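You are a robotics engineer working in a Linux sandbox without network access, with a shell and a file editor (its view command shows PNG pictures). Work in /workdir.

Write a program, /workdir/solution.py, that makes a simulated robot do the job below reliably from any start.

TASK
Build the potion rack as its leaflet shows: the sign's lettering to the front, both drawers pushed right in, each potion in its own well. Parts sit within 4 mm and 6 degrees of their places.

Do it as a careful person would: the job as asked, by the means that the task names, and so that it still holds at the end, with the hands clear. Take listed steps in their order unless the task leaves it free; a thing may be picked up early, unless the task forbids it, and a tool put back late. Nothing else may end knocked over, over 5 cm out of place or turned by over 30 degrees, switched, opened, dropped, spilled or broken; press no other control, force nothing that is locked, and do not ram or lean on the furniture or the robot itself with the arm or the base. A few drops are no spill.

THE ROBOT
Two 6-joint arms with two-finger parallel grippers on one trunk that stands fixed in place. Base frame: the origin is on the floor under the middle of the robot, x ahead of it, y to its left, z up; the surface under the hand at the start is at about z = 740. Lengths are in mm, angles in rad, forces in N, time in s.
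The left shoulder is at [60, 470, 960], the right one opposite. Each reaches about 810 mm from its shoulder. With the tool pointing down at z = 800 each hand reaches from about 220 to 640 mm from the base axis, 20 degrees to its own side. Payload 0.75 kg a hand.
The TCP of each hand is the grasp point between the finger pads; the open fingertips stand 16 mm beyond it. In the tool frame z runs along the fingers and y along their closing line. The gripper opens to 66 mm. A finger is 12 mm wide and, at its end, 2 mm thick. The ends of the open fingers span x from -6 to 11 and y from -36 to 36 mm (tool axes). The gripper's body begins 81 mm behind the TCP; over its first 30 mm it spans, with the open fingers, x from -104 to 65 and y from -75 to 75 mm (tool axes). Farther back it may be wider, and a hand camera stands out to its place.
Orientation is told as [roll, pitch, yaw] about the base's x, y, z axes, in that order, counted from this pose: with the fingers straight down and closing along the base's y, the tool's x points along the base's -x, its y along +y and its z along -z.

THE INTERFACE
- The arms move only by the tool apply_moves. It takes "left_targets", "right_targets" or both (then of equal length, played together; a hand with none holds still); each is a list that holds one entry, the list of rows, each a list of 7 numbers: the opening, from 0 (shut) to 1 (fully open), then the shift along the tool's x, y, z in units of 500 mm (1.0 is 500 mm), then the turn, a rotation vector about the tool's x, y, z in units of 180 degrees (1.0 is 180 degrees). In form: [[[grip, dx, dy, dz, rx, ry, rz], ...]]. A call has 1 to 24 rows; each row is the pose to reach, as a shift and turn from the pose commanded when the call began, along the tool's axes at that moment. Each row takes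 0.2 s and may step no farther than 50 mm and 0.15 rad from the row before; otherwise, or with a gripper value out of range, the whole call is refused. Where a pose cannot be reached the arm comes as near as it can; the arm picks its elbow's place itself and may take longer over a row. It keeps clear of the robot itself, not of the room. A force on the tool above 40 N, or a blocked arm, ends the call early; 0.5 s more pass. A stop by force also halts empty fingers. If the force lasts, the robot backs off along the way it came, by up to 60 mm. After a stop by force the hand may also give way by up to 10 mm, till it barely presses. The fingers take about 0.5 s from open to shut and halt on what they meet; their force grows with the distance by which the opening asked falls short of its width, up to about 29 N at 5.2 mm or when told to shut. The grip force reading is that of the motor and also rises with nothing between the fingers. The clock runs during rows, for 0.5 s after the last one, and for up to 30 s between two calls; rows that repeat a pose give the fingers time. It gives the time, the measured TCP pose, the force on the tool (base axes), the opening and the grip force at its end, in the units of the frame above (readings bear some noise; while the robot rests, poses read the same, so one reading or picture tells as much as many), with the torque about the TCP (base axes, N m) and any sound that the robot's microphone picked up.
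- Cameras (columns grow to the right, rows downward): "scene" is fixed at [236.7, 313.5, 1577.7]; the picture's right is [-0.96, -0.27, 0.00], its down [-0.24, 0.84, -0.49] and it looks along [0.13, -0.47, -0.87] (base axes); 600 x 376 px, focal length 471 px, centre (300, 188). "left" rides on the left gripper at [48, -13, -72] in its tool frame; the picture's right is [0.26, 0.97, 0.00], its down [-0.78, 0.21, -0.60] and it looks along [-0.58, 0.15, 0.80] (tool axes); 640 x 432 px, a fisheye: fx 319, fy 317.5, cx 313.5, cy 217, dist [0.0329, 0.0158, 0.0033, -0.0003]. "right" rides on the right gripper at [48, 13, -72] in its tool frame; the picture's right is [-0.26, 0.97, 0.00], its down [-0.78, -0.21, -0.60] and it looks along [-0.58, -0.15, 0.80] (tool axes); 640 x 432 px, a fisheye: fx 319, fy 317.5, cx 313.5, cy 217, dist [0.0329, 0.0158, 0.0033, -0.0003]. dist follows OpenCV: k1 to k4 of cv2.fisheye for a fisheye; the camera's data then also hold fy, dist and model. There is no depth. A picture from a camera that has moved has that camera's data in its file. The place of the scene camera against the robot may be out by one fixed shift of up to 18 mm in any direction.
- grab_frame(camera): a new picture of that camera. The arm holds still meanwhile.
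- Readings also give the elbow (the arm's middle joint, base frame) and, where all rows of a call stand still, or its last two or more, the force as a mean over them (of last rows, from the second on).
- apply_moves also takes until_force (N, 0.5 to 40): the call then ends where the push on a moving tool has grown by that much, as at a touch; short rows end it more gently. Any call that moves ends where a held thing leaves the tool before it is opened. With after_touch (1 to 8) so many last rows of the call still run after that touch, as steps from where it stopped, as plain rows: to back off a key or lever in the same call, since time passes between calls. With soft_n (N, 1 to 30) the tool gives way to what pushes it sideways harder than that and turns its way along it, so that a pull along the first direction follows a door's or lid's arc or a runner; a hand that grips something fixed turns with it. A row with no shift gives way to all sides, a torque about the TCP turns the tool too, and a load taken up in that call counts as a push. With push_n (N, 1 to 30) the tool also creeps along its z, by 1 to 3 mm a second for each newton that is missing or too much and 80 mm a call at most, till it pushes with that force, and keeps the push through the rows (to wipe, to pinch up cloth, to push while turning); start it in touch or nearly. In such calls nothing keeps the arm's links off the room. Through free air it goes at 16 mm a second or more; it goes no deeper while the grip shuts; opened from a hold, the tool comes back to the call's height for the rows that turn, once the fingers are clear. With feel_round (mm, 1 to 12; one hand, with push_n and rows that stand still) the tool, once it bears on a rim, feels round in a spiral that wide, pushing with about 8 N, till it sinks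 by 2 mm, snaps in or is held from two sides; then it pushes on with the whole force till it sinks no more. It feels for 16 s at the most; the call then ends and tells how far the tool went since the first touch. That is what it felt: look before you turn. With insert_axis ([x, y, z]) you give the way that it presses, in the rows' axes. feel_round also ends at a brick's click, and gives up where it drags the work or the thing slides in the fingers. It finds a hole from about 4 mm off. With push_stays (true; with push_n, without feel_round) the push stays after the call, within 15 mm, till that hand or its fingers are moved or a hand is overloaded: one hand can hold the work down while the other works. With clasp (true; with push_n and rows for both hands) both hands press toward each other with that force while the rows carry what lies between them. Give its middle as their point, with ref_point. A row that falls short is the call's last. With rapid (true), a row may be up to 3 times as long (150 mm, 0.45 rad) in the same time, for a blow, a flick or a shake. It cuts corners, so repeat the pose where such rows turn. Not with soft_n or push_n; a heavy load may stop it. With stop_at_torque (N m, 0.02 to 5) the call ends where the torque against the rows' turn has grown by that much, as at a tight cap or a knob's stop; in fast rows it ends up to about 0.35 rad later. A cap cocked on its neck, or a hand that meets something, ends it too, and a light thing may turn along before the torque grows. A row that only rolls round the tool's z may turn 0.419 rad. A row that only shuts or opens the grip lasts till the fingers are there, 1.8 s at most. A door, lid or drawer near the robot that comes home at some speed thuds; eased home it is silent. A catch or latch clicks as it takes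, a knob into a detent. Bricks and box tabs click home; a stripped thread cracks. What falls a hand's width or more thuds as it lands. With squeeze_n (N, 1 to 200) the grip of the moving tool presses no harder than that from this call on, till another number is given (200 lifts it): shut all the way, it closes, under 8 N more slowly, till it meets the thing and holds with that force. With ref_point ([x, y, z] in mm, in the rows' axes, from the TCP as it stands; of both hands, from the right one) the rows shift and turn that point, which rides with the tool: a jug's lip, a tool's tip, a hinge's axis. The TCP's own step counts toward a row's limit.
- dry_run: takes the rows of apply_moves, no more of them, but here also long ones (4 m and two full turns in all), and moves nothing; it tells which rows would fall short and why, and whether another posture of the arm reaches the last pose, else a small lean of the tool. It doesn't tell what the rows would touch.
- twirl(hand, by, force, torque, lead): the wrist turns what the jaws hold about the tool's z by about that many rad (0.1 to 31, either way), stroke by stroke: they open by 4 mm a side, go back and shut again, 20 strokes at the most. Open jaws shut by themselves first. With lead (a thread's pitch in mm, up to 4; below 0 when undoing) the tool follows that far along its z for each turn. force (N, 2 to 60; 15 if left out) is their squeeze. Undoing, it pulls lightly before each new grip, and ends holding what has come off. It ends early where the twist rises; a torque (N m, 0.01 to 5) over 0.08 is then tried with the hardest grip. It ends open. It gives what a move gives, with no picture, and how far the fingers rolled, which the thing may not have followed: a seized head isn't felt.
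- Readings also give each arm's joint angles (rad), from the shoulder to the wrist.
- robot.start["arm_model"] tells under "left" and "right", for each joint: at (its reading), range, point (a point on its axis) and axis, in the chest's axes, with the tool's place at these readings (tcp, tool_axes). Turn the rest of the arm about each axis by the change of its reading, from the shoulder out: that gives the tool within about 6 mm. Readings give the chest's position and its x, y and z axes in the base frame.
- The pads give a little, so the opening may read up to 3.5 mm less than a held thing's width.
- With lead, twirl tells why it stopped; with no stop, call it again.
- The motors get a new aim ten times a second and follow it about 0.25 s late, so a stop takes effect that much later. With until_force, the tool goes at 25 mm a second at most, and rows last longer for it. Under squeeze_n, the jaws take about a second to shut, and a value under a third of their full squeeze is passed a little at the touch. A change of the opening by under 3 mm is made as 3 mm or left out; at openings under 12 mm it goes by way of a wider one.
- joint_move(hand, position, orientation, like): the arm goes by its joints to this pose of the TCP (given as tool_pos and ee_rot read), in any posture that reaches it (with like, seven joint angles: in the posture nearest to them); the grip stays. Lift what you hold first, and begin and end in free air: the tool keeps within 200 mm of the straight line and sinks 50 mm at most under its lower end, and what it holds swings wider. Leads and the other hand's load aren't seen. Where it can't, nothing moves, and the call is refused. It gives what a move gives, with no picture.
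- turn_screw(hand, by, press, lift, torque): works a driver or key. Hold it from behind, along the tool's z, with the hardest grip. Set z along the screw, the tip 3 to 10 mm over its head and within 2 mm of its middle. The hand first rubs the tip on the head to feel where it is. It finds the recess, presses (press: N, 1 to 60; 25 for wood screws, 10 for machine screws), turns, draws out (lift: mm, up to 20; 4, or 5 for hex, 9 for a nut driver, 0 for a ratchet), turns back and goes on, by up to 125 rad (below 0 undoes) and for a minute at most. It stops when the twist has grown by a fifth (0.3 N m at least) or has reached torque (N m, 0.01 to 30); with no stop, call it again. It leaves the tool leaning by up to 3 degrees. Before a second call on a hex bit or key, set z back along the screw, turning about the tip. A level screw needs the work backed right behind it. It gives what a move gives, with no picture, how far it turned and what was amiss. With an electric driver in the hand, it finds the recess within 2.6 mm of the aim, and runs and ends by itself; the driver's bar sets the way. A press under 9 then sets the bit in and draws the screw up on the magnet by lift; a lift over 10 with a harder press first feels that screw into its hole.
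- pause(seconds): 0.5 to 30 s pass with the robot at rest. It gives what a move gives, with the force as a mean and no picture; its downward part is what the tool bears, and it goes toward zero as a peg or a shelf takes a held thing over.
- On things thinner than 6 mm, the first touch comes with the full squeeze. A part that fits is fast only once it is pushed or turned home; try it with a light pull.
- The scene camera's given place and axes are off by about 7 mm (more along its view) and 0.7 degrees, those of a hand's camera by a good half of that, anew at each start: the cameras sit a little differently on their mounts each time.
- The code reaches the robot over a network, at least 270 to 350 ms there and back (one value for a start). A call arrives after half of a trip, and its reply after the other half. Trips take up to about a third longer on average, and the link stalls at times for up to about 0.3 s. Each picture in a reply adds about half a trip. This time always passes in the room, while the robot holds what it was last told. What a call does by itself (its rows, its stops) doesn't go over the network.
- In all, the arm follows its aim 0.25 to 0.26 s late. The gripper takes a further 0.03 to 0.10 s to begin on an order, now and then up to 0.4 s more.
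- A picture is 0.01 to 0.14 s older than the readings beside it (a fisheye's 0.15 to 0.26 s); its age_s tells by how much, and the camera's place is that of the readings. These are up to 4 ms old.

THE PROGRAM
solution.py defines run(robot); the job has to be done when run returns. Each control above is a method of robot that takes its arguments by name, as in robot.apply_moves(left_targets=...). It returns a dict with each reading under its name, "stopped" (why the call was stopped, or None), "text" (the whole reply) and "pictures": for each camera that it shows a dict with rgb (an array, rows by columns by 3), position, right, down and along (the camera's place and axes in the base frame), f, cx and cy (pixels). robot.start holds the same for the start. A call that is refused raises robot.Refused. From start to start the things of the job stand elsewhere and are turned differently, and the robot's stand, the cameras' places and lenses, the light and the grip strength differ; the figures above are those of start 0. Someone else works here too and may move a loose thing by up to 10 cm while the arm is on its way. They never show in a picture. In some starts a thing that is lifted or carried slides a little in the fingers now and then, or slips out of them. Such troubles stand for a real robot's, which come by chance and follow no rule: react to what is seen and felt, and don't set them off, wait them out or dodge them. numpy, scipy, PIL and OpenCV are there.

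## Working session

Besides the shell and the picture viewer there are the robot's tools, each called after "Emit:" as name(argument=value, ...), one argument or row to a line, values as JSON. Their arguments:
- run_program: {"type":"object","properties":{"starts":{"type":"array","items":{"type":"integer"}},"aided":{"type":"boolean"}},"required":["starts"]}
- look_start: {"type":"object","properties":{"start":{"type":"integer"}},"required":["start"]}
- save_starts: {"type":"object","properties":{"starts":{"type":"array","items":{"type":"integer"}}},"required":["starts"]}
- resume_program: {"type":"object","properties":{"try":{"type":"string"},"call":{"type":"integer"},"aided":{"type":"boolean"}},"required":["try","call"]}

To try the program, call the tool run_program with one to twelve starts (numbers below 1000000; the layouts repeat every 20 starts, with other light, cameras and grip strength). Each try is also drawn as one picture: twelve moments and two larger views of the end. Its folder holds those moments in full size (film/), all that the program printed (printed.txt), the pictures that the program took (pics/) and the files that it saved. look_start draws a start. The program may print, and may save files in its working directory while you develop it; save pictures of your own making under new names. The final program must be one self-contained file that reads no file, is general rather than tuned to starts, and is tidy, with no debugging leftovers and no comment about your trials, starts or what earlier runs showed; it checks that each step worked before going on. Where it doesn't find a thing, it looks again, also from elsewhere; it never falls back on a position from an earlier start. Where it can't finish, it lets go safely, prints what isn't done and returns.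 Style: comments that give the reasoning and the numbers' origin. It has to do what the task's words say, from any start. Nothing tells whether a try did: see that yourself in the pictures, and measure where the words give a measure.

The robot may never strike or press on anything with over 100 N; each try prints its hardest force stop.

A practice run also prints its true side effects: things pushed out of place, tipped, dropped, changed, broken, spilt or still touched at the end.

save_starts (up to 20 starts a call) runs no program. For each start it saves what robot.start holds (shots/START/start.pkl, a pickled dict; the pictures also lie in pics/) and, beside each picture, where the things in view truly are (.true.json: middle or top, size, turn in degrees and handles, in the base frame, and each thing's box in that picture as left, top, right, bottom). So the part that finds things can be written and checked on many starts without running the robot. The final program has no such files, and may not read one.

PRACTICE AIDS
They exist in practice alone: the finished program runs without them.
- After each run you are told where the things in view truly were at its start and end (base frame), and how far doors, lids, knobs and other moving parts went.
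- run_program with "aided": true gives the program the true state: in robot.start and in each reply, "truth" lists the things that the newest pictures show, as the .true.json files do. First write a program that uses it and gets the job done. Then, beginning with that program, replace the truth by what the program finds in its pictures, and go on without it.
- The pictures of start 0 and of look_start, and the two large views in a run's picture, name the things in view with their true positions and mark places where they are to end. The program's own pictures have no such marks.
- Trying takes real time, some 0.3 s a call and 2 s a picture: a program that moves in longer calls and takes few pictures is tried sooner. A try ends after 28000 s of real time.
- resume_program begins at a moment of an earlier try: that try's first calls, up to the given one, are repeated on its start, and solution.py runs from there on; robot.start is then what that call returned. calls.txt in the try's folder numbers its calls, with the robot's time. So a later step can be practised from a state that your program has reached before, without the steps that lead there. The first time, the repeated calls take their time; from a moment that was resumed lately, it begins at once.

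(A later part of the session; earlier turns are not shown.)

```bash
cd /workdir && cat src/g_route.py src/h_places.py src/i_act.py
```

```text
from f_plan import *

# ----------------------------------------------------------------------------
# Which hand takes a part how, and whether it has to change hands on the way
# ----------------------------------------------------------------------------

LIFT = 35.0  # clears the 12 mm rails and the 14 mm slots with room to spare
STAND_OFF = 60.0  # from so far back along the fingers the camera has the whole pinch in view
NEAR_OFF = 26.0  # the last stop: the fingertips are still outside the part
PEEP = 50  # an opening at which the camera sees well between the fingers
STANDS_ALONE = ("tread", "drawer", "potion")


class Hold:
    """An arm with a grasp. The part is relabelled by twin, one of its symmetries; way is how it is fitted in."""

    def __init__(self, flaw, arm, grasp, twin=np.eye(4), way=None):
        self.flaw, self.arm, self.grasp, self.twin, self.way = flaw, arm, grasp, twin, way


def best_holds(bench, part, where, pairs, ways, opening):
    """For each pair of arm and grasp, the best twin and way at this pose of the part; best first.

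    A way's steps are displacements, in the part's axes: the hand carries the part through them, and it
    comes or goes with open fingers at the last one.
    """
    obstacles, holds = bench.obstacles(part), []
    options = list(itertools.product(symmetries_of(part.name), ways))
    twins = np.array([twin for twin, _ in options])
    passing = np.array([[where @ step for step in way.steps] for _, way in options])
    backs = np.array([shift(z=-back) for back in (0, 25, STAND_OFF)])
    for arm, grasp in pairs:
        tools = twins @ grasp.tool
        carried = passing @ tools[:, None]
        free = carried[:, -1:] @ backs
        flaws = posture_flaw(arm, np.concatenate([free, carried[:, :-1]], 1))
        flaws = (flaws.max(1) + flaws[:, 0]) / 2 + [way.flaw(arm, apply(twin, grasp.pinch)) for twin, way in options]
        best = Hold(np.inf, arm, grasp)
        for k in np.argsort(flaws)[:12]:
            if flaws[k] < best.flaw - 0.1:
                flaw = flaws[k] + crowding(arm, getattr(grasp, opening), free[k], obstacles)
                if flaw < best.flaw:
                    flaw += crowding(arm, int(grasp.width), carried[k, :-1], obstacles) / 2
                if flaw < best.flaw:
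                    best = Hold(flaw, arm, grasp, *options[k])
        if best.flaw < np.inf:
            best.flaw += 1.5 * part.failures[arm, grasp]
            holds.append(best)
    return sorted(holds, key=lambda hold: hold.flaw)


class Upward:
    def __init__(self, where):
        self.steps = [inv(where) @ shift(z=LIFT) @ where, np.eye(4)]

    def flaw(self, arm, pinch):
        return 0.0


def pickups(bench, part, where, pairs=None):
    pairs = pairs or list(itertools.product(bench.arms, grasps_of(part.name)))
    holds = best_holds(bench, part, where, pairs, [Upward(where)], "wide")
    for hold in holds:
        hold.flaw += hold.grasp.flaw
    return sorted(holds, key=lambda hold: hold.flaw)


def seatings(bench, part, place, pairs):
    pairs = [(arm, grasp) for arm, grasp in pairs if grasp.seating_flaw < NEVER]
    holds = best_holds(bench, part, place.pose, pairs, place.ways, "loose")
    for hold in holds:
        hold.flaw += hold.grasp.seating_flaw
    return sorted(holds, key=lambda hold: hold.flaw)


def meeting(bench, part, giver, taker, twin):
    """The best pose of the part in the air for passing it on, with its flaw; None if the hands would clash."""
    given, taken = giver.grasp.tool, twin @ taker.grasp.tool
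    hands = [hand_shape(hold.arm.kinematics.hand_sign, hold.grasp.wide) for hold in (giver, taker)]
    room = min(gap(hands[0], given @ shift(z=-a), hands[1], taken @ shift(z=-b)) for a, b in ((0, 0), (25, 0), (0, 25)))
    if room < 12 or given[:3, 2] @ taken[:3, 2] > 0.45:
        return None
    # The hands come from their own sides. The turn about the line between them and the place are free.
    across = unit(given[:3, 2] - taken[:3, 2]) * giver.arm.kinematics.hand_sign
    other = unit(np.cross(across, np.roll(given[:3, 1], 1) + 0.1 * given[:3, 0]))
    centred = inv(pose((given[:3, 3] + taken[:3, 3]) / 2, np.column_stack([other, across, np.cross(other, across)])))
    wheres = np.array([shift(x, y, z) @ turn(EX, roll) @ turn(EY, angle) @ centred
                       for x, y, z, roll, angle in itertools.product((300, 360, 420), (-60, 0, 60), (900, 950, 1000),
                                                                     (-25, 0, 25), range(0, 360, 30))])
    flaws = (wheres[:, 2, 3] - 900) / 500 + (max(20 - room, 0) / 5) ** 2
    for hold, tool in (giver, given), (taker, taken):
        flaws = flaws + np.maximum(*(posture_flaw(hold.arm, wheres @ tool @ shift(z=-back)) for back in (0, STAND_OFF)))
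    for k in np.argsort(flaws)[:60]:
        moving = [(part.shape, wheres[k])] + [(hand, wheres[k] @ tool @ shift(z=-back))
                                              for hand, tool in zip(hands, (given, taken)) for back in (0, STAND_OFF)]
        if flaws[k] < np.inf and all(gap(*mover, body.shape, body.pose) >= FAR for mover in moving for body in bench.obstacles(part)):
            return flaws[k], wheres[k]
    return None


def free_spots(bench, part):
    """Upright poses on the board that leave the part well clear of all else, the handiest first."""
    yaws = {"tread": (0, 30, 60, 90, 120, 150), "drawer": (0, 60, -60)}.get(part.name, (0,))
    spots = [bench.board.pose @ shift(x, y) @ turn(EZ, yaw)
             for x in range(-155, 0, 15) for y in range(-300, 301, 30) for yaw in yaws]
    spots.sort(key=lambda spot: np.hypot(spot[0, 3] - 330, spot[1, 3]))
    board = bench.board.shape
    for spot in spots:
        corners = apply(inv(bench.board.pose) @ spot, part.shape.corners)[:, :2]
        if ((corners > board.low[:2] + 3) & (corners < board.high[:2] - 3)).all() and all(
                gap(part.shape, spot, body.shape, body.pose) > 18 for body in bench.things[1:] if body is not part):
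            if gap(part.shape, shift(z=4) @ spot, board, bench.board.pose) > 3.9:
                yield spot


class Route:
    """The next moves for a part: its first hold, then straight to its seat, to the other hand or to a spot."""

    def __init__(self, flaw, first, seat=None, taker=None, meeting=None, spot=None):
        self.flaw, self.first, self.seat, self.taker, self.meeting, self.spot = flaw, first, seat, taker, meeting, spot


def plan_route(bench, part, place):
    everything = list(itertools.product(bench.arms, grasps_of(part.name)))
    holder = next((arm for arm in bench.arms if arm.held is part), None)
    firsts = [Hold(0.0, holder, holder.grasp)] if holder else pickups(bench, part, part.pose)
    seats = seatings(bench, part, place, everything + ([(holder, holder.grasp)] if holder else []))
    seat_of = {(seat.arm, seat.grasp): seat for seat in seats}
    routes = [Route(first.flaw + seat_of[first.arm, first.grasp].flaw, first, seat=seat_of[first.arm, first.grasp])
              for first in firsts if (first.arm, first.grasp) in seat_of]
    best = min(routes, key=lambda route: route.flaw, default=Route(np.inf, None))
    upright = holder or part.pose[2, 2] > 0.9

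    # Setting a part down is safer than passing it through the air, so it counts as the smaller flaw.
    if firsts and seats and upright and part.name.split()[-1] in STANDS_ALONE and best.flaw > firsts[0].flaw + seats[0].flaw + 3:
        few = [[hold for arm in bench.arms for hold in [h for h in holds if h.arm is arm][:8]] for holds in (firsts, seats)]
        for spot in itertools.islice(free_spots(bench, part), 30):
            legs = []
            for holds in few:
                before = {(hold.arm, hold.grasp): hold for hold in holds}
                legs.append(min(((there.flaw + before[there.arm, there.grasp].flaw, before[there.arm, there.grasp], there)
                                 for there in pickups(bench, part, spot, list(before))), key=lambda leg: leg[0], default=(np.inf,)))
            if legs[0][0] + legs[1][0] + 3 < best.flaw:
                best = Route(legs[0][0] + legs[1][0] + 3, legs[0][1], spot=spot @ legs[0][2].twin)

    pairs = sorted(((first.flaw + seat.flaw + 4, k, n) for k, first in enumerate(firsts[:150]) for n, seat in enumerate(seats)
                    if first.arm is not seat.arm))
    twins, met = symmetries_of(part.name), 0
    for flaw, k, n in pairs[:3000]:
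        for twin in twins[::max(len(twins) // 4, 1)] if flaw < best.flaw and met < 25 else ():
            found = meeting(bench, part, firsts[k], seats[n], twin)
            met += found is not None
            if found and flaw + found[0] < best.flaw:
                best = Route(flaw + found[0], firsts[k], taker=Hold(0.0, seats[n].arm, seats[n].grasp, twin), meeting=found[1])
    return best if best.first else None
from g_route import *

# ----------------------------------------------------------------------------
# The places in the rack and the ways into them
# ----------------------------------------------------------------------------


class Way:
    """How a part is felt into an opening with 0.4 mm of play a side, by a hand that is steady to 1 mm.

    The part comes in tilted and a little aside, so that one corner is sure to dip into the opening. Dragged
    under a light push, that corner meets the opening's wall just as the rest of the part is free to drop in.
    A displacement is the pivot's shift from its place (mm) and the part's turn (degrees, a rotation vector).
    entry is the displacement at the first touch, and end the one at which the fingers let go. Each sweep
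    is a direction, the shift to be reached along it, and the depth that ends it sooner.
    """

    def __init__(self, pivot, entry, sweeps, end=(0, 0, 0, 0, 0, 0), inward=-EZ):
        self.pivot, self.entry, self.end = (np.array(vector, float) for vector in (pivot, entry, end))
        self.sweeps, self.inward = sweeps, inward
        self.steps = [self.displaced(displacement) for displacement in (self.before(20), self.entry, self.end)]

    def before(self, mm):
        return self.entry - np.concatenate([self.inward * mm, np.zeros(3)])

    def displaced(self, displacement):
        return pose(self.pivot + displacement[:3], rot(displacement[3:] * DEG)) @ shift(*-self.pivot)

    def displacement(self, displaced):
        return np.concatenate([apply(displaced, self.pivot) - self.pivot, rotvec(displaced[:3, :3]) / DEG])

    def flaw(self, arm, pinch):
        """Pressing on a corner twists the part in the fingers the more, the farther off to the side they hold it.
        A drag toward the arm's shoulder turns that joint's friction round, and the light push gets heavy."""
        outward = unit(EX + arm.kinematics.hand_sign * EY)
        return (np.linalg.norm(np.cross(pinch - self.pivot, self.inward)) / 60) ** 2 + 1 - self.sweeps[0][0] @ outward


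def plate_ways(front, back):
    """One end of the tab dips into the slot, is drawn across it, and then along it to the slot's end."""
    wedged = (back - front) * np.sin(7 * DEG) + 2  # any deeper, and the whole tab must be in the slot
    return [Way((x, 0, 0), (-3.5 * end, -1.8 * side, 14, -3 * side, 7 * end, 0), [(side * EY, 3, 3), (end * EX, 0, wedged)])
            for x, end in ((front, -1), (back, 1)) for side in (-1, 1)]


def tread_ways(height):
    """The front edge is low. The sides lean by 3.3 degrees in their slots before the holes slide on the pegs."""
    return [Way((0, 0, 0), (-2, -1.3 * side, 12.6, 0, -7, 0), [(side * EY, 1.5 + height / 17, 4), (EX, 1.5, 4)],
                (0, 0, 1.2, 0, -2.5, 0)) for side in (-1, 1)]


def sign_ways():
    """First its notches drop over the forks' back prongs. Then it is drawn forward, into the forks:
    under a drag the other way the rack would tip."""
    return [Way((-3, 0, 0), (3.5, -2.5 * side, 19.5, 0, -10, 0), [(side * EY, 2.5 + 164 / 17, 4), (-EX, 2.5, 11)]) for side in (-1, 1)]


def drawer_ways():
    """One back corner leads. 40 mm short of home the drawer stands firmly, and the fingers are still outside."""
    return [Way((42, 28.2 * side, 0), (-68, -2.2 * side, 2.5, 0, 0, -6 * side), [(side * EY, 2.5, 5)], (-42, 0, 1, 0, 0, 0), EX)
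            for side in (-1, 1)]


def potion_ways():
    return [Way(11 * toward, (*(-2.2 * toward[:2]), 7, *(7 * np.cross(EZ, toward))), [(toward, 2.5, 4)])
            for toward in (unit(EX + EY), unit(EX - EY))]


# How far each kind of part can be from its place while it sits in it: mm along and degrees about x, y and z.
PLAYS = {"side": (0.4, 0.4, 0.1, 3.5, 0.3, 0.7), "divider": (0.4, 0.4, 0.1, 3.5, 0.3, 1), "tread": (0.8, 5, 0.5, 0.4, 1, 0.7),
         "sign": (1.2, 8, 0.5, 0.4, 4, 0.8), "drawer": (0.8, 1, 0.2, 0.3, 0.3, 1.5), "potion": (1.5, 3, 0.5, 2, 2, 0.1)}


class Place:
    """Where a part belongs, in the plinth's frame, and the places of the parts that it sits on."""

    def __init__(self, plinth, title, at, ways, supports=()):
        self.plinth, self.title, self.local, self.ways, self.supports = plinth, title, shift(*at), ways, supports
        self.name = title if "potion" in title else title.split()[-1]
        self.play, self.part = np.multiply(PLAYS[title.split()[-1]], (1, 1, 1, DEG, DEG, DEG)), None

    @property
    def pose(self):
        """The place follows the parts under it within their play."""
        plinth, strays = self.plinth.pose, []
        for support in self.supports:
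            if support.part:
                shape = support.part.shape
                nearest = np.clip((inv(support.local) @ self.local)[:3, 3], shape.low, shape.high)
                strays.append(apply(inv(plinth) @ support.part.pose, nearest) - apply(support.local, nearest))
        return plinth @ shift(*np.mean(strays or [np.zeros(3)], axis=0)) @ self.local


def leaflet_steps(plinth):
    """The leaflet's steps 2 to 9 (the plinth of step 1 lies ready); left and right are as seen from the front."""
    def both(titles, x, y, z, ways, supports=()):
        return [Place(plinth, title, (x, y * side, z), ways, supports) for title, side in zip(titles, (1, -1))]

    sides = both(("left side", "right side"), 6, SIDE_Y, 6, plate_ways(-36, 34))
    lower = Place(plinth, "lower tread", (-29, 0, 56), tread_ways(48), sides)
    upper = Place(plinth, "upper tread", (15, 0, 98), tread_ways(90), sides)
    return [sides,
            [Place(plinth, "divider", (-13, 0, 6), plate_ways(-22, 22))],
            [lower],
            [upper],
            [Place(plinth, "sign", (50, 0, 150), sign_ways(), sides)],
            both(("left drawer", "right drawer"), -19, 33, PLINTH_TOP, drawer_ways()),
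            both(("blue potion", "green potion"), 15, WELL_Y, 98 + WELL_FLOOR, potion_ways(), [upper]),
            both(("red potion", "yellow potion"), -29, WELL_Y, 56 + WELL_FLOOR, potion_ways(), [lower])]
from h_places import *

# ----------------------------------------------------------------------------
# Taking a part, passing it on and setting it down
# ----------------------------------------------------------------------------


def travel(bench, arm, tool):
    """Brings the hand to a true pose along a path that clears everything."""
    arm.resync()
    path = plan_path(bench, arm, arm.error.joints_for(tool))
    if path is None:
        raise Mishap(f"no free path for the {arm.name} arm")
    arm.trim[:] = 0
    arm.play(path)


def park(bench, arm):
    """High and off to its own side, out of the other arm's way and of the scene camera's view."""
    parked = pose(arm.kinematics.shoulder + (250, -20 * arm.kinematics.hand_sign, 60), FINGERS_DOWN)
    if apart(arm.hand.pose, parked)[0] > 60:
        travel(bench, arm, parked)


def viewpoint(bench, arm, target, direction, distance):
    """The rating and the tool's pose for a view of the target from about that direction and distance."""
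    random = np.random.default_rng(0)
    directions = unit(unit(np.asarray(direction, float)) + random.normal(0, 0.25, (60, 3)) * np.linspace(0, 1.5, 60)[:, None])
    cameras = []
    for along in directions:
        right = unit(np.cross(along, (0.1, 1, 0)))
        camera = pose(target - along * distance, np.column_stack([right, np.cross(along, right), along]))
        cameras += [camera @ turn(EZ, roll) for roll in range(0, 360, 20)]
    # The fingers fill the lower half of the picture, so the target is put 15 degrees above the middle.
    tools = np.array(cameras) @ turn(EX, -15) @ inv(arm.camera.local)
    flaws = posture_flaw(arm, tools) + 10 * (1 - np.array(cameras)[:, :3, 2] @ directions[0])
    for k in np.argsort(flaws)[:40]:
        if flaws[k] < np.inf and room_at(bench, arm, arm.error.joints_for(tools[k])) > 22:
            return flaws[k], tools[k]
    return np.inf, None


def sight(bench, arm, part):
    bench.look(arm, part)
    if part.doubtful:
        raise Mishap(f"the {part.name} isn't where it was")


def close_on(bench, part, hold):
    """Comes at the part along the fingers, checking its place twice on the way, and shuts them on it."""
    arm, grasp = hold.arm, hold.grasp

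    def tool(back):
        return part.pose @ hold.twin @ grasp.tool @ shift(z=-back)

    arm.opening = grasp.wide
    planned = tool(0)
    travel(bench, arm, tool(STAND_OFF))
    for _ in range(2):
        sight(bench, arm, part)
        moved_off = max(np.divide(apart(planned, tool(0)), (8, 8))) > 1
        if part.parent is None and (moved_off or any(other.doubtful for other in bench.parts)):
            raise Mishap(f"things have moved, so the grasp of the {part.name} has to be planned anew")
        if not part.seen:
            part.failures[arm, grasp] += 1
            raise Mishap(f"the {arm.name} hand's camera can't see the {part.name}")
        arm.settle(tool(NEAR_OFF), 1.5, 1.0, 3)
    arm.move(tool(0), 8)
    if apart(arm.hand.pose, tool(0))[0] < 6:
        arm.settle(tool(0), 1.5, 1.0, 2)
        arm.grip(0)
    if not grasp.fits(arm.width):
        part.failures[arm, grasp] += 1
        arm.grip(min(arm.width + 6, grasp.wide))
        arm.move(arm.hand.pose @ shift(z=-STAND_OFF), 10)
        raise Mishap(f"the fingers missed the {part.name}")


def hold_fast(part, hold):
    arm = hold.arm
    arm.held, arm.grasp = part, hold.grasp
    part.attach(arm.hand, hold.grasp.tool, PINCH)
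    if part.place:
        part.place.part = part.place = None


def has_slid(arm):
    """Whether the part has left its planned grasp by more than the plan's clearances allow. If so, notes the real one."""
    grasp, real = arm.grasp, inv(arm.held.local)
    if max(np.divide(apart(grasp.tool, real), (4, 5))) < 1:
        return False
    arm.grasp = Grasp(real, grasp.width, grasp.flaw, grasp.seating_flaw)
    return True


def let_go(arm):
    """Opens the fingers a little and draws them back the way they came."""
    part, where = arm.held, arm.held.pose
    arm.held = None
    if part.parent is arm.hand:
        part.lay(where, 1.5, 2)
    arm.grip(arm.grasp.loose)
    arm.move(arm.hand.pose @ shift(z=-STAND_OFF), 10)


def pick_up(bench, part, hold):
    arm = hold.arm
    park(bench, bench.other(arm))
    close_on(bench, part, hold)
    part.origin = part.pose
    hold_fast(part, hold)
    arm.move(shift(z=LIFT) @ arm.hand.pose, 8)
    sight(bench, arm, part)


def hand_over(bench, part, giver, taker, meeting):
    travel(bench, giver, meeting @ inv(part.local))
    sight(bench, giver, part)
    part.doubt = part.doubt + spread(3, 1, shift(*part.shape.middle))  # the two hands' errors differ by about so much
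    close_on(bench, part, taker)
    hold_fast(part, taker)
    let_go(giver)
    sight(bench, taker.arm, part)
    park(bench, giver)


def put_down(bench, arm, spot):
    part = arm.held
    travel(bench, arm, shift(z=LIFT) @ spot @ inv(part.local))
    sight(bench, arm, part)
    arm.move(shift(z=6) @ spot @ inv(part.local), 10)
    postures = arm.line(spot @ inv(part.local), 2)
    arm.play(postures)
    arm.play(postures[-1:], force=-2 * EZ)
    let_go(arm)
    part.lay(shift(z=spot[2, 3] - part.pose[2, 3]) @ part.pose, 2, 3)
    sight(bench, arm, part)
```

```bash
cd /workdir && cat src/j_find.py src/k_seat.py
```

```text
from i_act import *

# ----------------------------------------------------------------------------
# Finding things that may be anywhere
# ----------------------------------------------------------------------------

# The turns that put each kind of part on its other resting faces.
ON_SIDE, ON_OTHER_SIDE, ON_BACK, ON_FRONT, ON_HEAD = (turn(*how) for how in ((EX, 90), (EX, -90), (EY, 90), (EY, -90), (EY, 180)))
TUMBLES = {"side": [ON_SIDE, ON_OTHER_SIDE], "divider": [ON_SIDE], "tread": [ON_HEAD, ON_BACK], "sign": [ON_BACK, ON_FRONT],
           "drawer": [ON_SIDE, ON_OTHER_SIDE, ON_BACK, ON_HEAD], "potion": [ON_SIDE]}


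BEARINGS = unit(RANDOM.normal(size=(400, 3)))


@functools.lru_cache(None)
def skin_of(name):
    """Points spread evenly over a shape, their normals and materials, and the area that each shows to each bearing."""
    shape, found = SHAPES[name], []
    for eye in shape.middle + 2000 * BEARINGS[:100]:
        rays = unit(shape.middle + RANDOM.uniform(-1, 1, (80, 3)) * shape.radius - eye)
        depth, solid, normal = shape.cast(eye, rays)
        found.append(np.column_stack([eye + rays * np.minimum(depth, 1e6)[:, None], normal, shape.materials[solid]])[depth < np.inf])
    found = RANDOM.permutation(np.vstack(found))[:200]
    points, normals = found[:, :3], found[:, 3:6]
    free = np.array([shape.cast(point + 0.1 * normal, BEARINGS)[0] == np.inf for point, normal in zip(points, normals)])
    area = np.maximum(normals @ BEARINGS.T, 0) * free
    return points, normals, found[:, 6].astype(int), (area / (area.mean(1, keepdims=True) + 0.03)).T


def within(area, points):
    return ((points > area[0]) & (points < area[1])).all(-1)


def density(tone, mean, deviation):
    """A normal density over the tones, bar a constant. Whole faces vary less than their rims, hence the 0.7."""
    return np.exp(-0.5 * (((tone - mean) / (0.7 * deviation)) ** 2).sum(-1)) / (0.7 * deviation).prod(-1)


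class Clues:
    """What the colours of one picture, at half its size, tell about things that aren't known yet.

    A pixel speaks for a material as far as its colour is likelier for that than for what else could be
    there: the known thing at that pixel, or whatever is common in the picture.
    """

    def __init__(self, view, known):
        self.view, coarse = view, view.rgb[::2, ::2]
        self.width, self.pixels = coarse.shape[1], 2.0 * np.indices(coarse.shape[:2])[::-1].reshape(2, -1).T
        self.rays, self.tone = view.rays(self.pixels), tones(coarse).reshape(-1, 3) - view.cast
        self.densities = np.array([[density(self.tone, mean, deviation * slack) for mean, deviation in zip(means, TONE_SPREAD)]
                                   for means, slack in zip(TONES, TONE_SLACK)], np.float32)
        cell = TONE_SPREAD[0] / 2
        bins = tuple(((self.tone - self.tone.min(0)) / cell).astype(int).T)
        counts = np.zeros(np.max(bins, 1) + 1)
        np.add.at(counts, bins, 1)
        self.common = (gaussian_filter(counts, 1)[bins] / len(self.tone) + 1e-5) * (2 * np.pi) ** 1.5 / cell.prod()
        self.otherwise, self.depth = self.common.copy(), np.full(len(self.tone), np.inf)
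        self.explain(known)

    def explain(self, bodies):
        depth, _, material, upward, _ = self.view.render(bodies, self.pixels)
        nearer = depth < self.depth
        self.depth[nearer] = depth[nearer]
        self.otherwise[nearer] = (self.common + density(self.tone, *expected_tones(material, upward)))[nearer] / 2

    def promising_rays(self, name, area, count):
        eye, rays = self.view.camera.pose[:3, 3], self.rays
        ground = eye + rays * (BOARD_LEVEL - eye[2]) / np.minimum(rays[:, 2:], -0.01)
        odds = self.densities[np.unique(SHAPES[name].materials)].max((0, 1)) / self.otherwise
        promise = np.log(np.maximum(odds, 1)) ** 3 * (self.view.shows(self.pixels) & within(area, ground[:, :2])) + 1e-12
        return rays[RANDOM.choice(len(promise), count, p=promise / promise.sum())]

    def rate(self, name, axes, origins):
        """The evidence that the thing would account for in each pose, weighted by its share of the picture."""
        points, normals, materials, areas = skin_of(name)
        eye = self.view.camera.pose
        sight = points @ (eye[:3, :3].T @ axes).transpose(0, 2, 1) + apply(inv(eye), origins)[:, None]
        distance, pixels = np.linalg.norm(sight, axis=2), self.view.project(sight)
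        shown = self.view.shows(pixels)
        index = (pixels * shown[..., None] / 2 + 0.5).astype(int) @ (1, self.width)
        shown &= distance < self.depth[index] + 10
        bearing = (((eye[:3, 3] - origins)[:, None] @ axes)[:, 0] - SHAPES[name].middle) @ BEARINGS.T
        odds = self.densities[materials, (axes[:, 2] @ normals.T < 0.7).astype(int), index] / self.otherwise[index]
        return (areas[bearing.argmax(1)] * shown * np.log(0.05 + odds) / distance).sum(1)


class Search:
    """Finds parts in a few pictures: their colours suggest poses, and their edges decide among them.

    A guess is a row of: resting face, x and y of the middle, yaw, and two angles of lean.
    """

    def __init__(self, views, board, things):
        ground = Body("ground", board.pose, SHAPES["ground"])
        self.views, self.board, self.things = views, board, list(things)
        self.clues = [Clues(view, [ground, board, *things]) for view in views]
        # The heights of the broad surfaces on which a part could have come to rest, on a 5 mm grid.
        grid = np.stack([*np.mgrid[0:800:5, -700:700:5], np.full((160, 280), BOARD_LEVEL - 9)], -1).reshape(-1, 3)
        eye, heights = np.array([400, 0, 1e4]), grid[:, 2]
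        for body in board, *things:
            reach = body.shape.cast(apply(inv(body.pose), eye), unit(grid - eye) @ body.pose[:3, :3])[0]
            heights = np.maximum(heights, eye[2] + reach * unit(grid - eye)[:, 2])
        self.levels = cv2.morphologyEx(heights.reshape(160, 280), cv2.MORPH_OPEN, np.ones((7, 7)))

    def _poses(self, shape, rests, guesses):
        axes = Rotation.from_euler("zxy", guesses[:, 3:]).as_matrix() @ rests[guesses[:, 0].astype(int)]
        cells = np.clip((guesses[:, 1:3] + (0, 700)) / 5 + 0.5, 0, (159, 279)).astype(int)
        lowest = (axes[:, 2] @ (shape.corners - shape.middle).T).min(1)
        return axes, np.column_stack([guesses[:, 1:3], self.levels[cells[:, 0], cells[:, 1]] - lowest]) - axes @ shape.middle

    def _first_guesses(self, name, area, rests, lean, clues, count=1000):
        """Each one puts some point of the thing on some promising pixel."""
        rays, eye = clues.promising_rays(name, area, count), clues.view.camera.pose[:3, 3]
        guesses = np.column_stack([RANDOM.integers(len(rests), size=count), np.zeros((count, 2)),
                                   RANDOM.uniform(-np.pi, np.pi, count), RANDOM.normal(0, lean * DEG, (count, 2))])
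        points = RANDOM.choice(skin_of(name)[0], count)[..., None]
        for _ in range(3):
            axes, origins = self._poses(SHAPES[name], rests, guesses)
            at = origins + (axes @ points)[..., 0]
            guesses[:, 1:3] += (eye + rays * (at[:, 2:] - eye[2]) / np.minimum(rays[:, 2:], -0.2) - at)[:, :2]
        return guesses

    def suggestions(self, name, area, rests, lean):
        """Breeds poses that cover the pixels which speak for the thing. Gives the best few that differ."""
        shape, rests = SHAPES[name], np.array(rests)[:, :3, :3]
        guesses = np.vstack([self._first_guesses(name, area, rests, lean, clues) for clues in self.clues for _ in rests])
        for scale in 1, 0.7, 0.5, 0.3, 0.2, 0.1, 0:
            axes, origins = self._poses(shape, rests, guesses)
            values = np.concatenate([sum(clues.rate(name, axes[k:k + 500], origins[k:k + 500]) for clues in self.clues)
                                     for k in range(0, len(guesses), 500)])
            values[~within(area, guesses[:, 1:3])] = -np.inf
            order = np.argsort(-values)
            niches = np.round(guesses[order, :4] / (1, 15 + shape.radius / 2, 15 + shape.radius / 2, 0.8))
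            best = order[np.sort(np.unique(niches, axis=0, return_index=True)[1])[:int(15 + 45 * scale)]]
            steps = RANDOM.normal(0, (0, shape.radius / 6, shape.radius / 6, 0.25, lean * DEG / 2, lean * DEG / 2), (25, len(best), 6))
            guesses = (guesses[best] + steps * scale * (np.arange(25) > 0)[:, None, None]).reshape(-1, 6)
        kept = []
        for where in (pose(origins[k], axes[k]) for k in best if values[k] > 0):
            if not any(alike(name, where, other) for other in kept) and not self._clashes(shape, where):
                kept.append(where)
        return [(where, lean / 2) for where in kept[:8]]

    def _clashes(self, shape, where):
        """The plinth is left out: its slots are only drawn on it."""
        return any(gap(shape, where, body.shape, body.pose) < -3.5 for body in self.things if body.name != "plinth")

    def find(self, part, poses):
        """Puts the part at the best of these poses, once fitted, if the pictures bear it out. Each comes with its lean."""
        found, last = [], part.pose
        for where, lean in poses:
            level = inv(where) @ shift(*apply(where, part.shape.middle))
            part.put(where, None, spread((5, 5, 0.7 + lean / 2), (0.7 + lean, 0.7 + lean, 9), level))
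            fit = Fit(self.views, [self.board, *self.things, part], [part]).run()
            count, share = fit.support(part)
            # A right pose has three quarters of its edge points or more, a wrong one seldom half.
            if count >= 25 and share > 0.65 and not self._clashes(part.shape, part.pose):
                found.append((count * (share - 0.55), part.pose, fit.doubt_of(part)))
            fit.restore(fit.priors)
        part.local = last
        if found:
            _, where, doubt = max(found, key=lambda one: one[0])
            part.lay(where, 1, 1)
            part.doubt = part.doubt + doubt
            self.things.append(part)
            for clues in self.clues:
                clues.explain([part])
        return bool(found)


def alike(name, a, b):
    middle = SHAPES[name].middle
    turned = min(apart(a @ twin, b)[1] for twin in symmetries_of(name))
    return np.linalg.norm(apply(a, middle) - apply(b, middle)) < 8 and turned < 15


def guess_plinth(view):
    """The plinth is redder than the board round it, in any light. Slides its outline over a plan view in 5 mm cells."""
    cells = np.stack([*np.mgrid[200:800:5, -450:450:5], np.full((120, 180), BOARD_LEVEL + PLINTH_TOP)], -1)
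    pixels = view.pixels(cells)
    tone, shown = tones(view.sample(pixels) ** (1 / GAMMA)), view.shows(pixels)
    # Neither the black fingers nor the white leaflet have a say.
    shown &= tone[..., 0] > np.percentile(tone[shown][:, 0], 75) - 0.7
    shown &= tone[..., 1] > np.median(tone[shown][:, 1]) - 0.1
    redness = tone[..., 1] - tone[..., 2]
    redness = np.clip(redness - np.median(redness[shown]), -0.15, 0.3) * shown
    guesses = []
    for yaw in range(-45, 46, 3):
        around = np.stack([*np.mgrid[-170:171:5, -170:171:5], np.zeros((69, 69))], -1) @ rot(EZ * yaw * DEG)
        outside = (np.abs(around) - SHAPES["plinth"].high)[..., :2].max(-1) - 0.1
        (inner, n), (outer, m) = ([cv2.filter2D(np.float32(image), -1, np.float32(zone), borderType=cv2.BORDER_CONSTANT)
                                   for image in (redness, shown)] for zone in (outside < 0, (outside > 0) & (outside < 30)))
        score = (inner / (n + 1) - outer / (m + 1)) * np.sqrt(np.abs(n * m) / (n + m + 1))
        guesses.append((score.max(), shift(*cells.reshape(-1, 3)[score.argmax(), :2], BOARD_LEVEL) @ turn(EZ, yaw)))
    return max(guesses, key=lambda guess: guess[0])[1]


def see_plinth(arm, view):
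    """The plinth's pose by this hand's readings, which may be tilted by their error; None if it isn't in view."""
    guess, doubt = guess_plinth(view), spread((6, 6, 14), (4, 4, 3))
    for stray in np.zeros(6), *RANDOM.multivariate_normal(np.zeros(6), doubt, 5):
        plinth = Body("plinth", guess @ from_twist(stray), SHAPES["plinth"], doubt=doubt)
        board = Body("board", np.eye(4), SHAPES["board"], plinth)
        count, share = Fit([view], [plinth, board, *arm.bodies], [plinth, board]).run(balance=True).support(plinth)
        if count > 60 and share > 0.85:
            return plinth.pose
    return None
from j_find import *

# ----------------------------------------------------------------------------
# Feeling a part into its place
# ----------------------------------------------------------------------------


class Seating:
    """One attempt along one way. command is the displacement that the arm is told, which a touch keeps it from."""

    PUSH = 2.5  # N: enough to stay in touch, too little to twist a part in the fingers
    DRAG = 4.0  # N: above the friction of that push, well under the 10 N that shift the board

    def __init__(self, bench, arm, place, way):
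        self.bench, self.arm, self.part, self.place, self.way = bench, arm, arm.held, place, way
        self.command = way.entry.copy()

    def tool(self, displacement):
        return self.place.pose @ self.way.displaced(displacement) @ inv(self.part.local)

    @property
    def displacement(self):
        return self.way.displacement(inv(self.place.pose) @ self.part.pose)

    def depth(self, displacement):
        return (displacement - self.way.entry)[:3] @ self.way.inward

    def lean(self, command, push=PUSH, rows=2):
        commands = np.linspace(self.command, command, rows + 1)[1:]
        self.arm.play([self.arm.error.joints_for(self.tool(step)) for step in commands], force=push * self.way.inward)
        self.command = command

    def land(self):
        for mm in 20, 6:
            self.arm.move(self.tool(self.way.before(mm)), 10)
            sight(self.bench, self.arm, self.part)
            if has_slid(self.arm):
                raise Mishap(f"the {self.part.name} has slid in the fingers")
        self.arm.settle(self.tool(self.way.before(5)), 0.9, 0.4, 3)
        self.arm.play(self.arm.line(self.tool(self.way.entry), 2))
        self.lean(self.way.entry)

    def sweep(self, direction, goal, deep_enough):
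        """Drags the part until it is there, has dropped in or is blocked, and then eases off to a light lean."""
        inward, most = self.way.inward, 2 + self.DRAG * self.arm.give(direction)
        while True:
            now = self.displacement
            lead = (self.command - now)[:3] @ direction
            step = inward * max(self.depth(now) - self.depth(self.command), 0)
            if self.depth(now) > deep_enough or now[:3] @ direction > goal or lead > most:
                self.command = self.command + np.concatenate([step - direction * max(lead - most / 3, 0), np.zeros(3)])
                return
            self.lean(self.command + np.concatenate([step + direction * np.clip(most / 4, 1, 2), np.zeros(3)]))

    def press_home(self):
        """Straightens the part while it still leans on the walls, then pushes, and rocks it if it binds."""
        way = self.way
        halfway = way.inward * (self.depth(way.end) - self.depth(self.command)) / 3
        self.lean(np.concatenate([self.command[:3] + halfway, way.end[3:]]), rows=5)
        self.lean(way.end, rows=5)
        for push in 4, 6, 9, None:
            sight(self.bench, self.arm, self.part)
            if self.depth(way.end) - self.depth(self.displacement) < 1.5:
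                return True
            if push:
                for across in np.delete(np.eye(3), np.abs(way.inward).argmax(), axis=0):
                    for sign in 1, -1, 0:
                        self.lean(way.end + sign * np.concatenate([2 * across, 1.5 * across]), push)
        return False

    def back_out(self):
        now, self.arm.trim[:] = self.displacement, 0
        self.arm.move(self.tool(now - np.concatenate([self.way.inward * (self.depth(now) + 18), np.zeros(3)])), 6)

    def run(self):
        self.land()
        for sweep in self.way.sweeps:
            self.sweep(*sweep)
        sight(self.bench, self.arm, self.part)
        if self.depth(self.displacement) > 2.2 and self.press_home():
            self.lean(self.displacement, 1)
            return True
        self.back_out()
        return False


def seat(bench, part, hold, place):
    """Fits the held part in and lets go. The retries take turns among the ways that need the same posture."""
    arm = hold.arm
    part.relabel(inv(hold.twin))
    arm.grasp = Grasp(hold.twin @ hold.grasp.tool, hold.grasp.width, hold.grasp.flaw, hold.grasp.seating_flaw)
    ways = [hold.way] + [way for way in place.ways if way is not hold.way and np.array_equal(way.pivot, hold.way.pivot)]
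    travel(bench, arm, Seating(bench, arm, place, hold.way).tool(hold.way.before(20)))
    for way in itertools.islice(itertools.cycle(ways), 4):
        if Seating(bench, arm, place, way).run():
            let_go(arm)
            # Its place guides it sideways. How deep it has gone and how it leans is for the picture to tell.
            guide = np.where(np.abs(way.inward), 2, place.play[:3] / 2 + 0.2)
            part.put(place.pose @ shift(*way.end[:3]), None, spread(guide, (1.5, 1.5, 0.5 if way.inward[2] else 1.5)))
            sight(bench, arm, part)
            return
    part.failures[arm, hold.grasp] += 1
    raise Mishap(f"the {place.title} didn't go in")


def push_drawer(bench, drawer, place):
    """Pushes a drawer that stands in its bay right in, with the shut fingertips on its knob."""
    knob, options, obstacles = apply(place.pose, (-43, 0, 18)), [], bench.obstacles(drawer)
    way_left = max((inv(drawer.pose) @ place.pose)[0, 3], 0)
    for arm, tilt, yaw, flip in itertools.product(bench.arms, (20, 32, 45), (-40, -20, 0, 20, 40), (0, 180)):
        tool = shift(*knob) @ turn(EZ, yaw) @ turn(EY, -tilt) @ pose(axes=FINGERS_DOWN) @ turn(EZ, flip)
        corner = np.array([4.4 + 5 * np.sign(tool[0, 0]), 0, 16])  # the one of the fingertips' corners that leads
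        tools = np.array([shift(-back) @ tool @ shift(*-corner) for back in (-2, way_left / 2, way_left + 12)])
        flaw = posture_flaw(arm, tools).max() + abs(yaw) / 50 + apart(arm.hand.pose, tool)[0] / 200
        if flaw < np.inf:
            options.append((flaw + crowding(arm, 0, tools, obstacles) + crowding(arm, PEEP, tools[2:], obstacles), arm, tools))
    flaw, arm, tools = min(options, key=lambda option: option[0], default=(np.inf, None, None))
    if flaw == np.inf:
        raise Mishap(f"no hand can reach the {place.title}'s knob")
    park(bench, bench.other(arm))
    arm.opening = PEEP
    travel(bench, arm, tools[2])
    sight(bench, arm, drawer)
    arm.grip(0)
    arm.settle(drawer.pose @ shift(-7) @ inv(place.pose) @ tools[0])
    postures = arm.line(tools[0], 3)
    arm.play(postures)
    arm.play(postures[-1:] * 2, force=3 * place.pose[:3, 0])
    drawer.lay(place.pose, 3, 1)
    arm.move(shift(-30) @ tools[0], 10)
    arm.grip(PEEP)
    sight(bench, arm, drawer)
```

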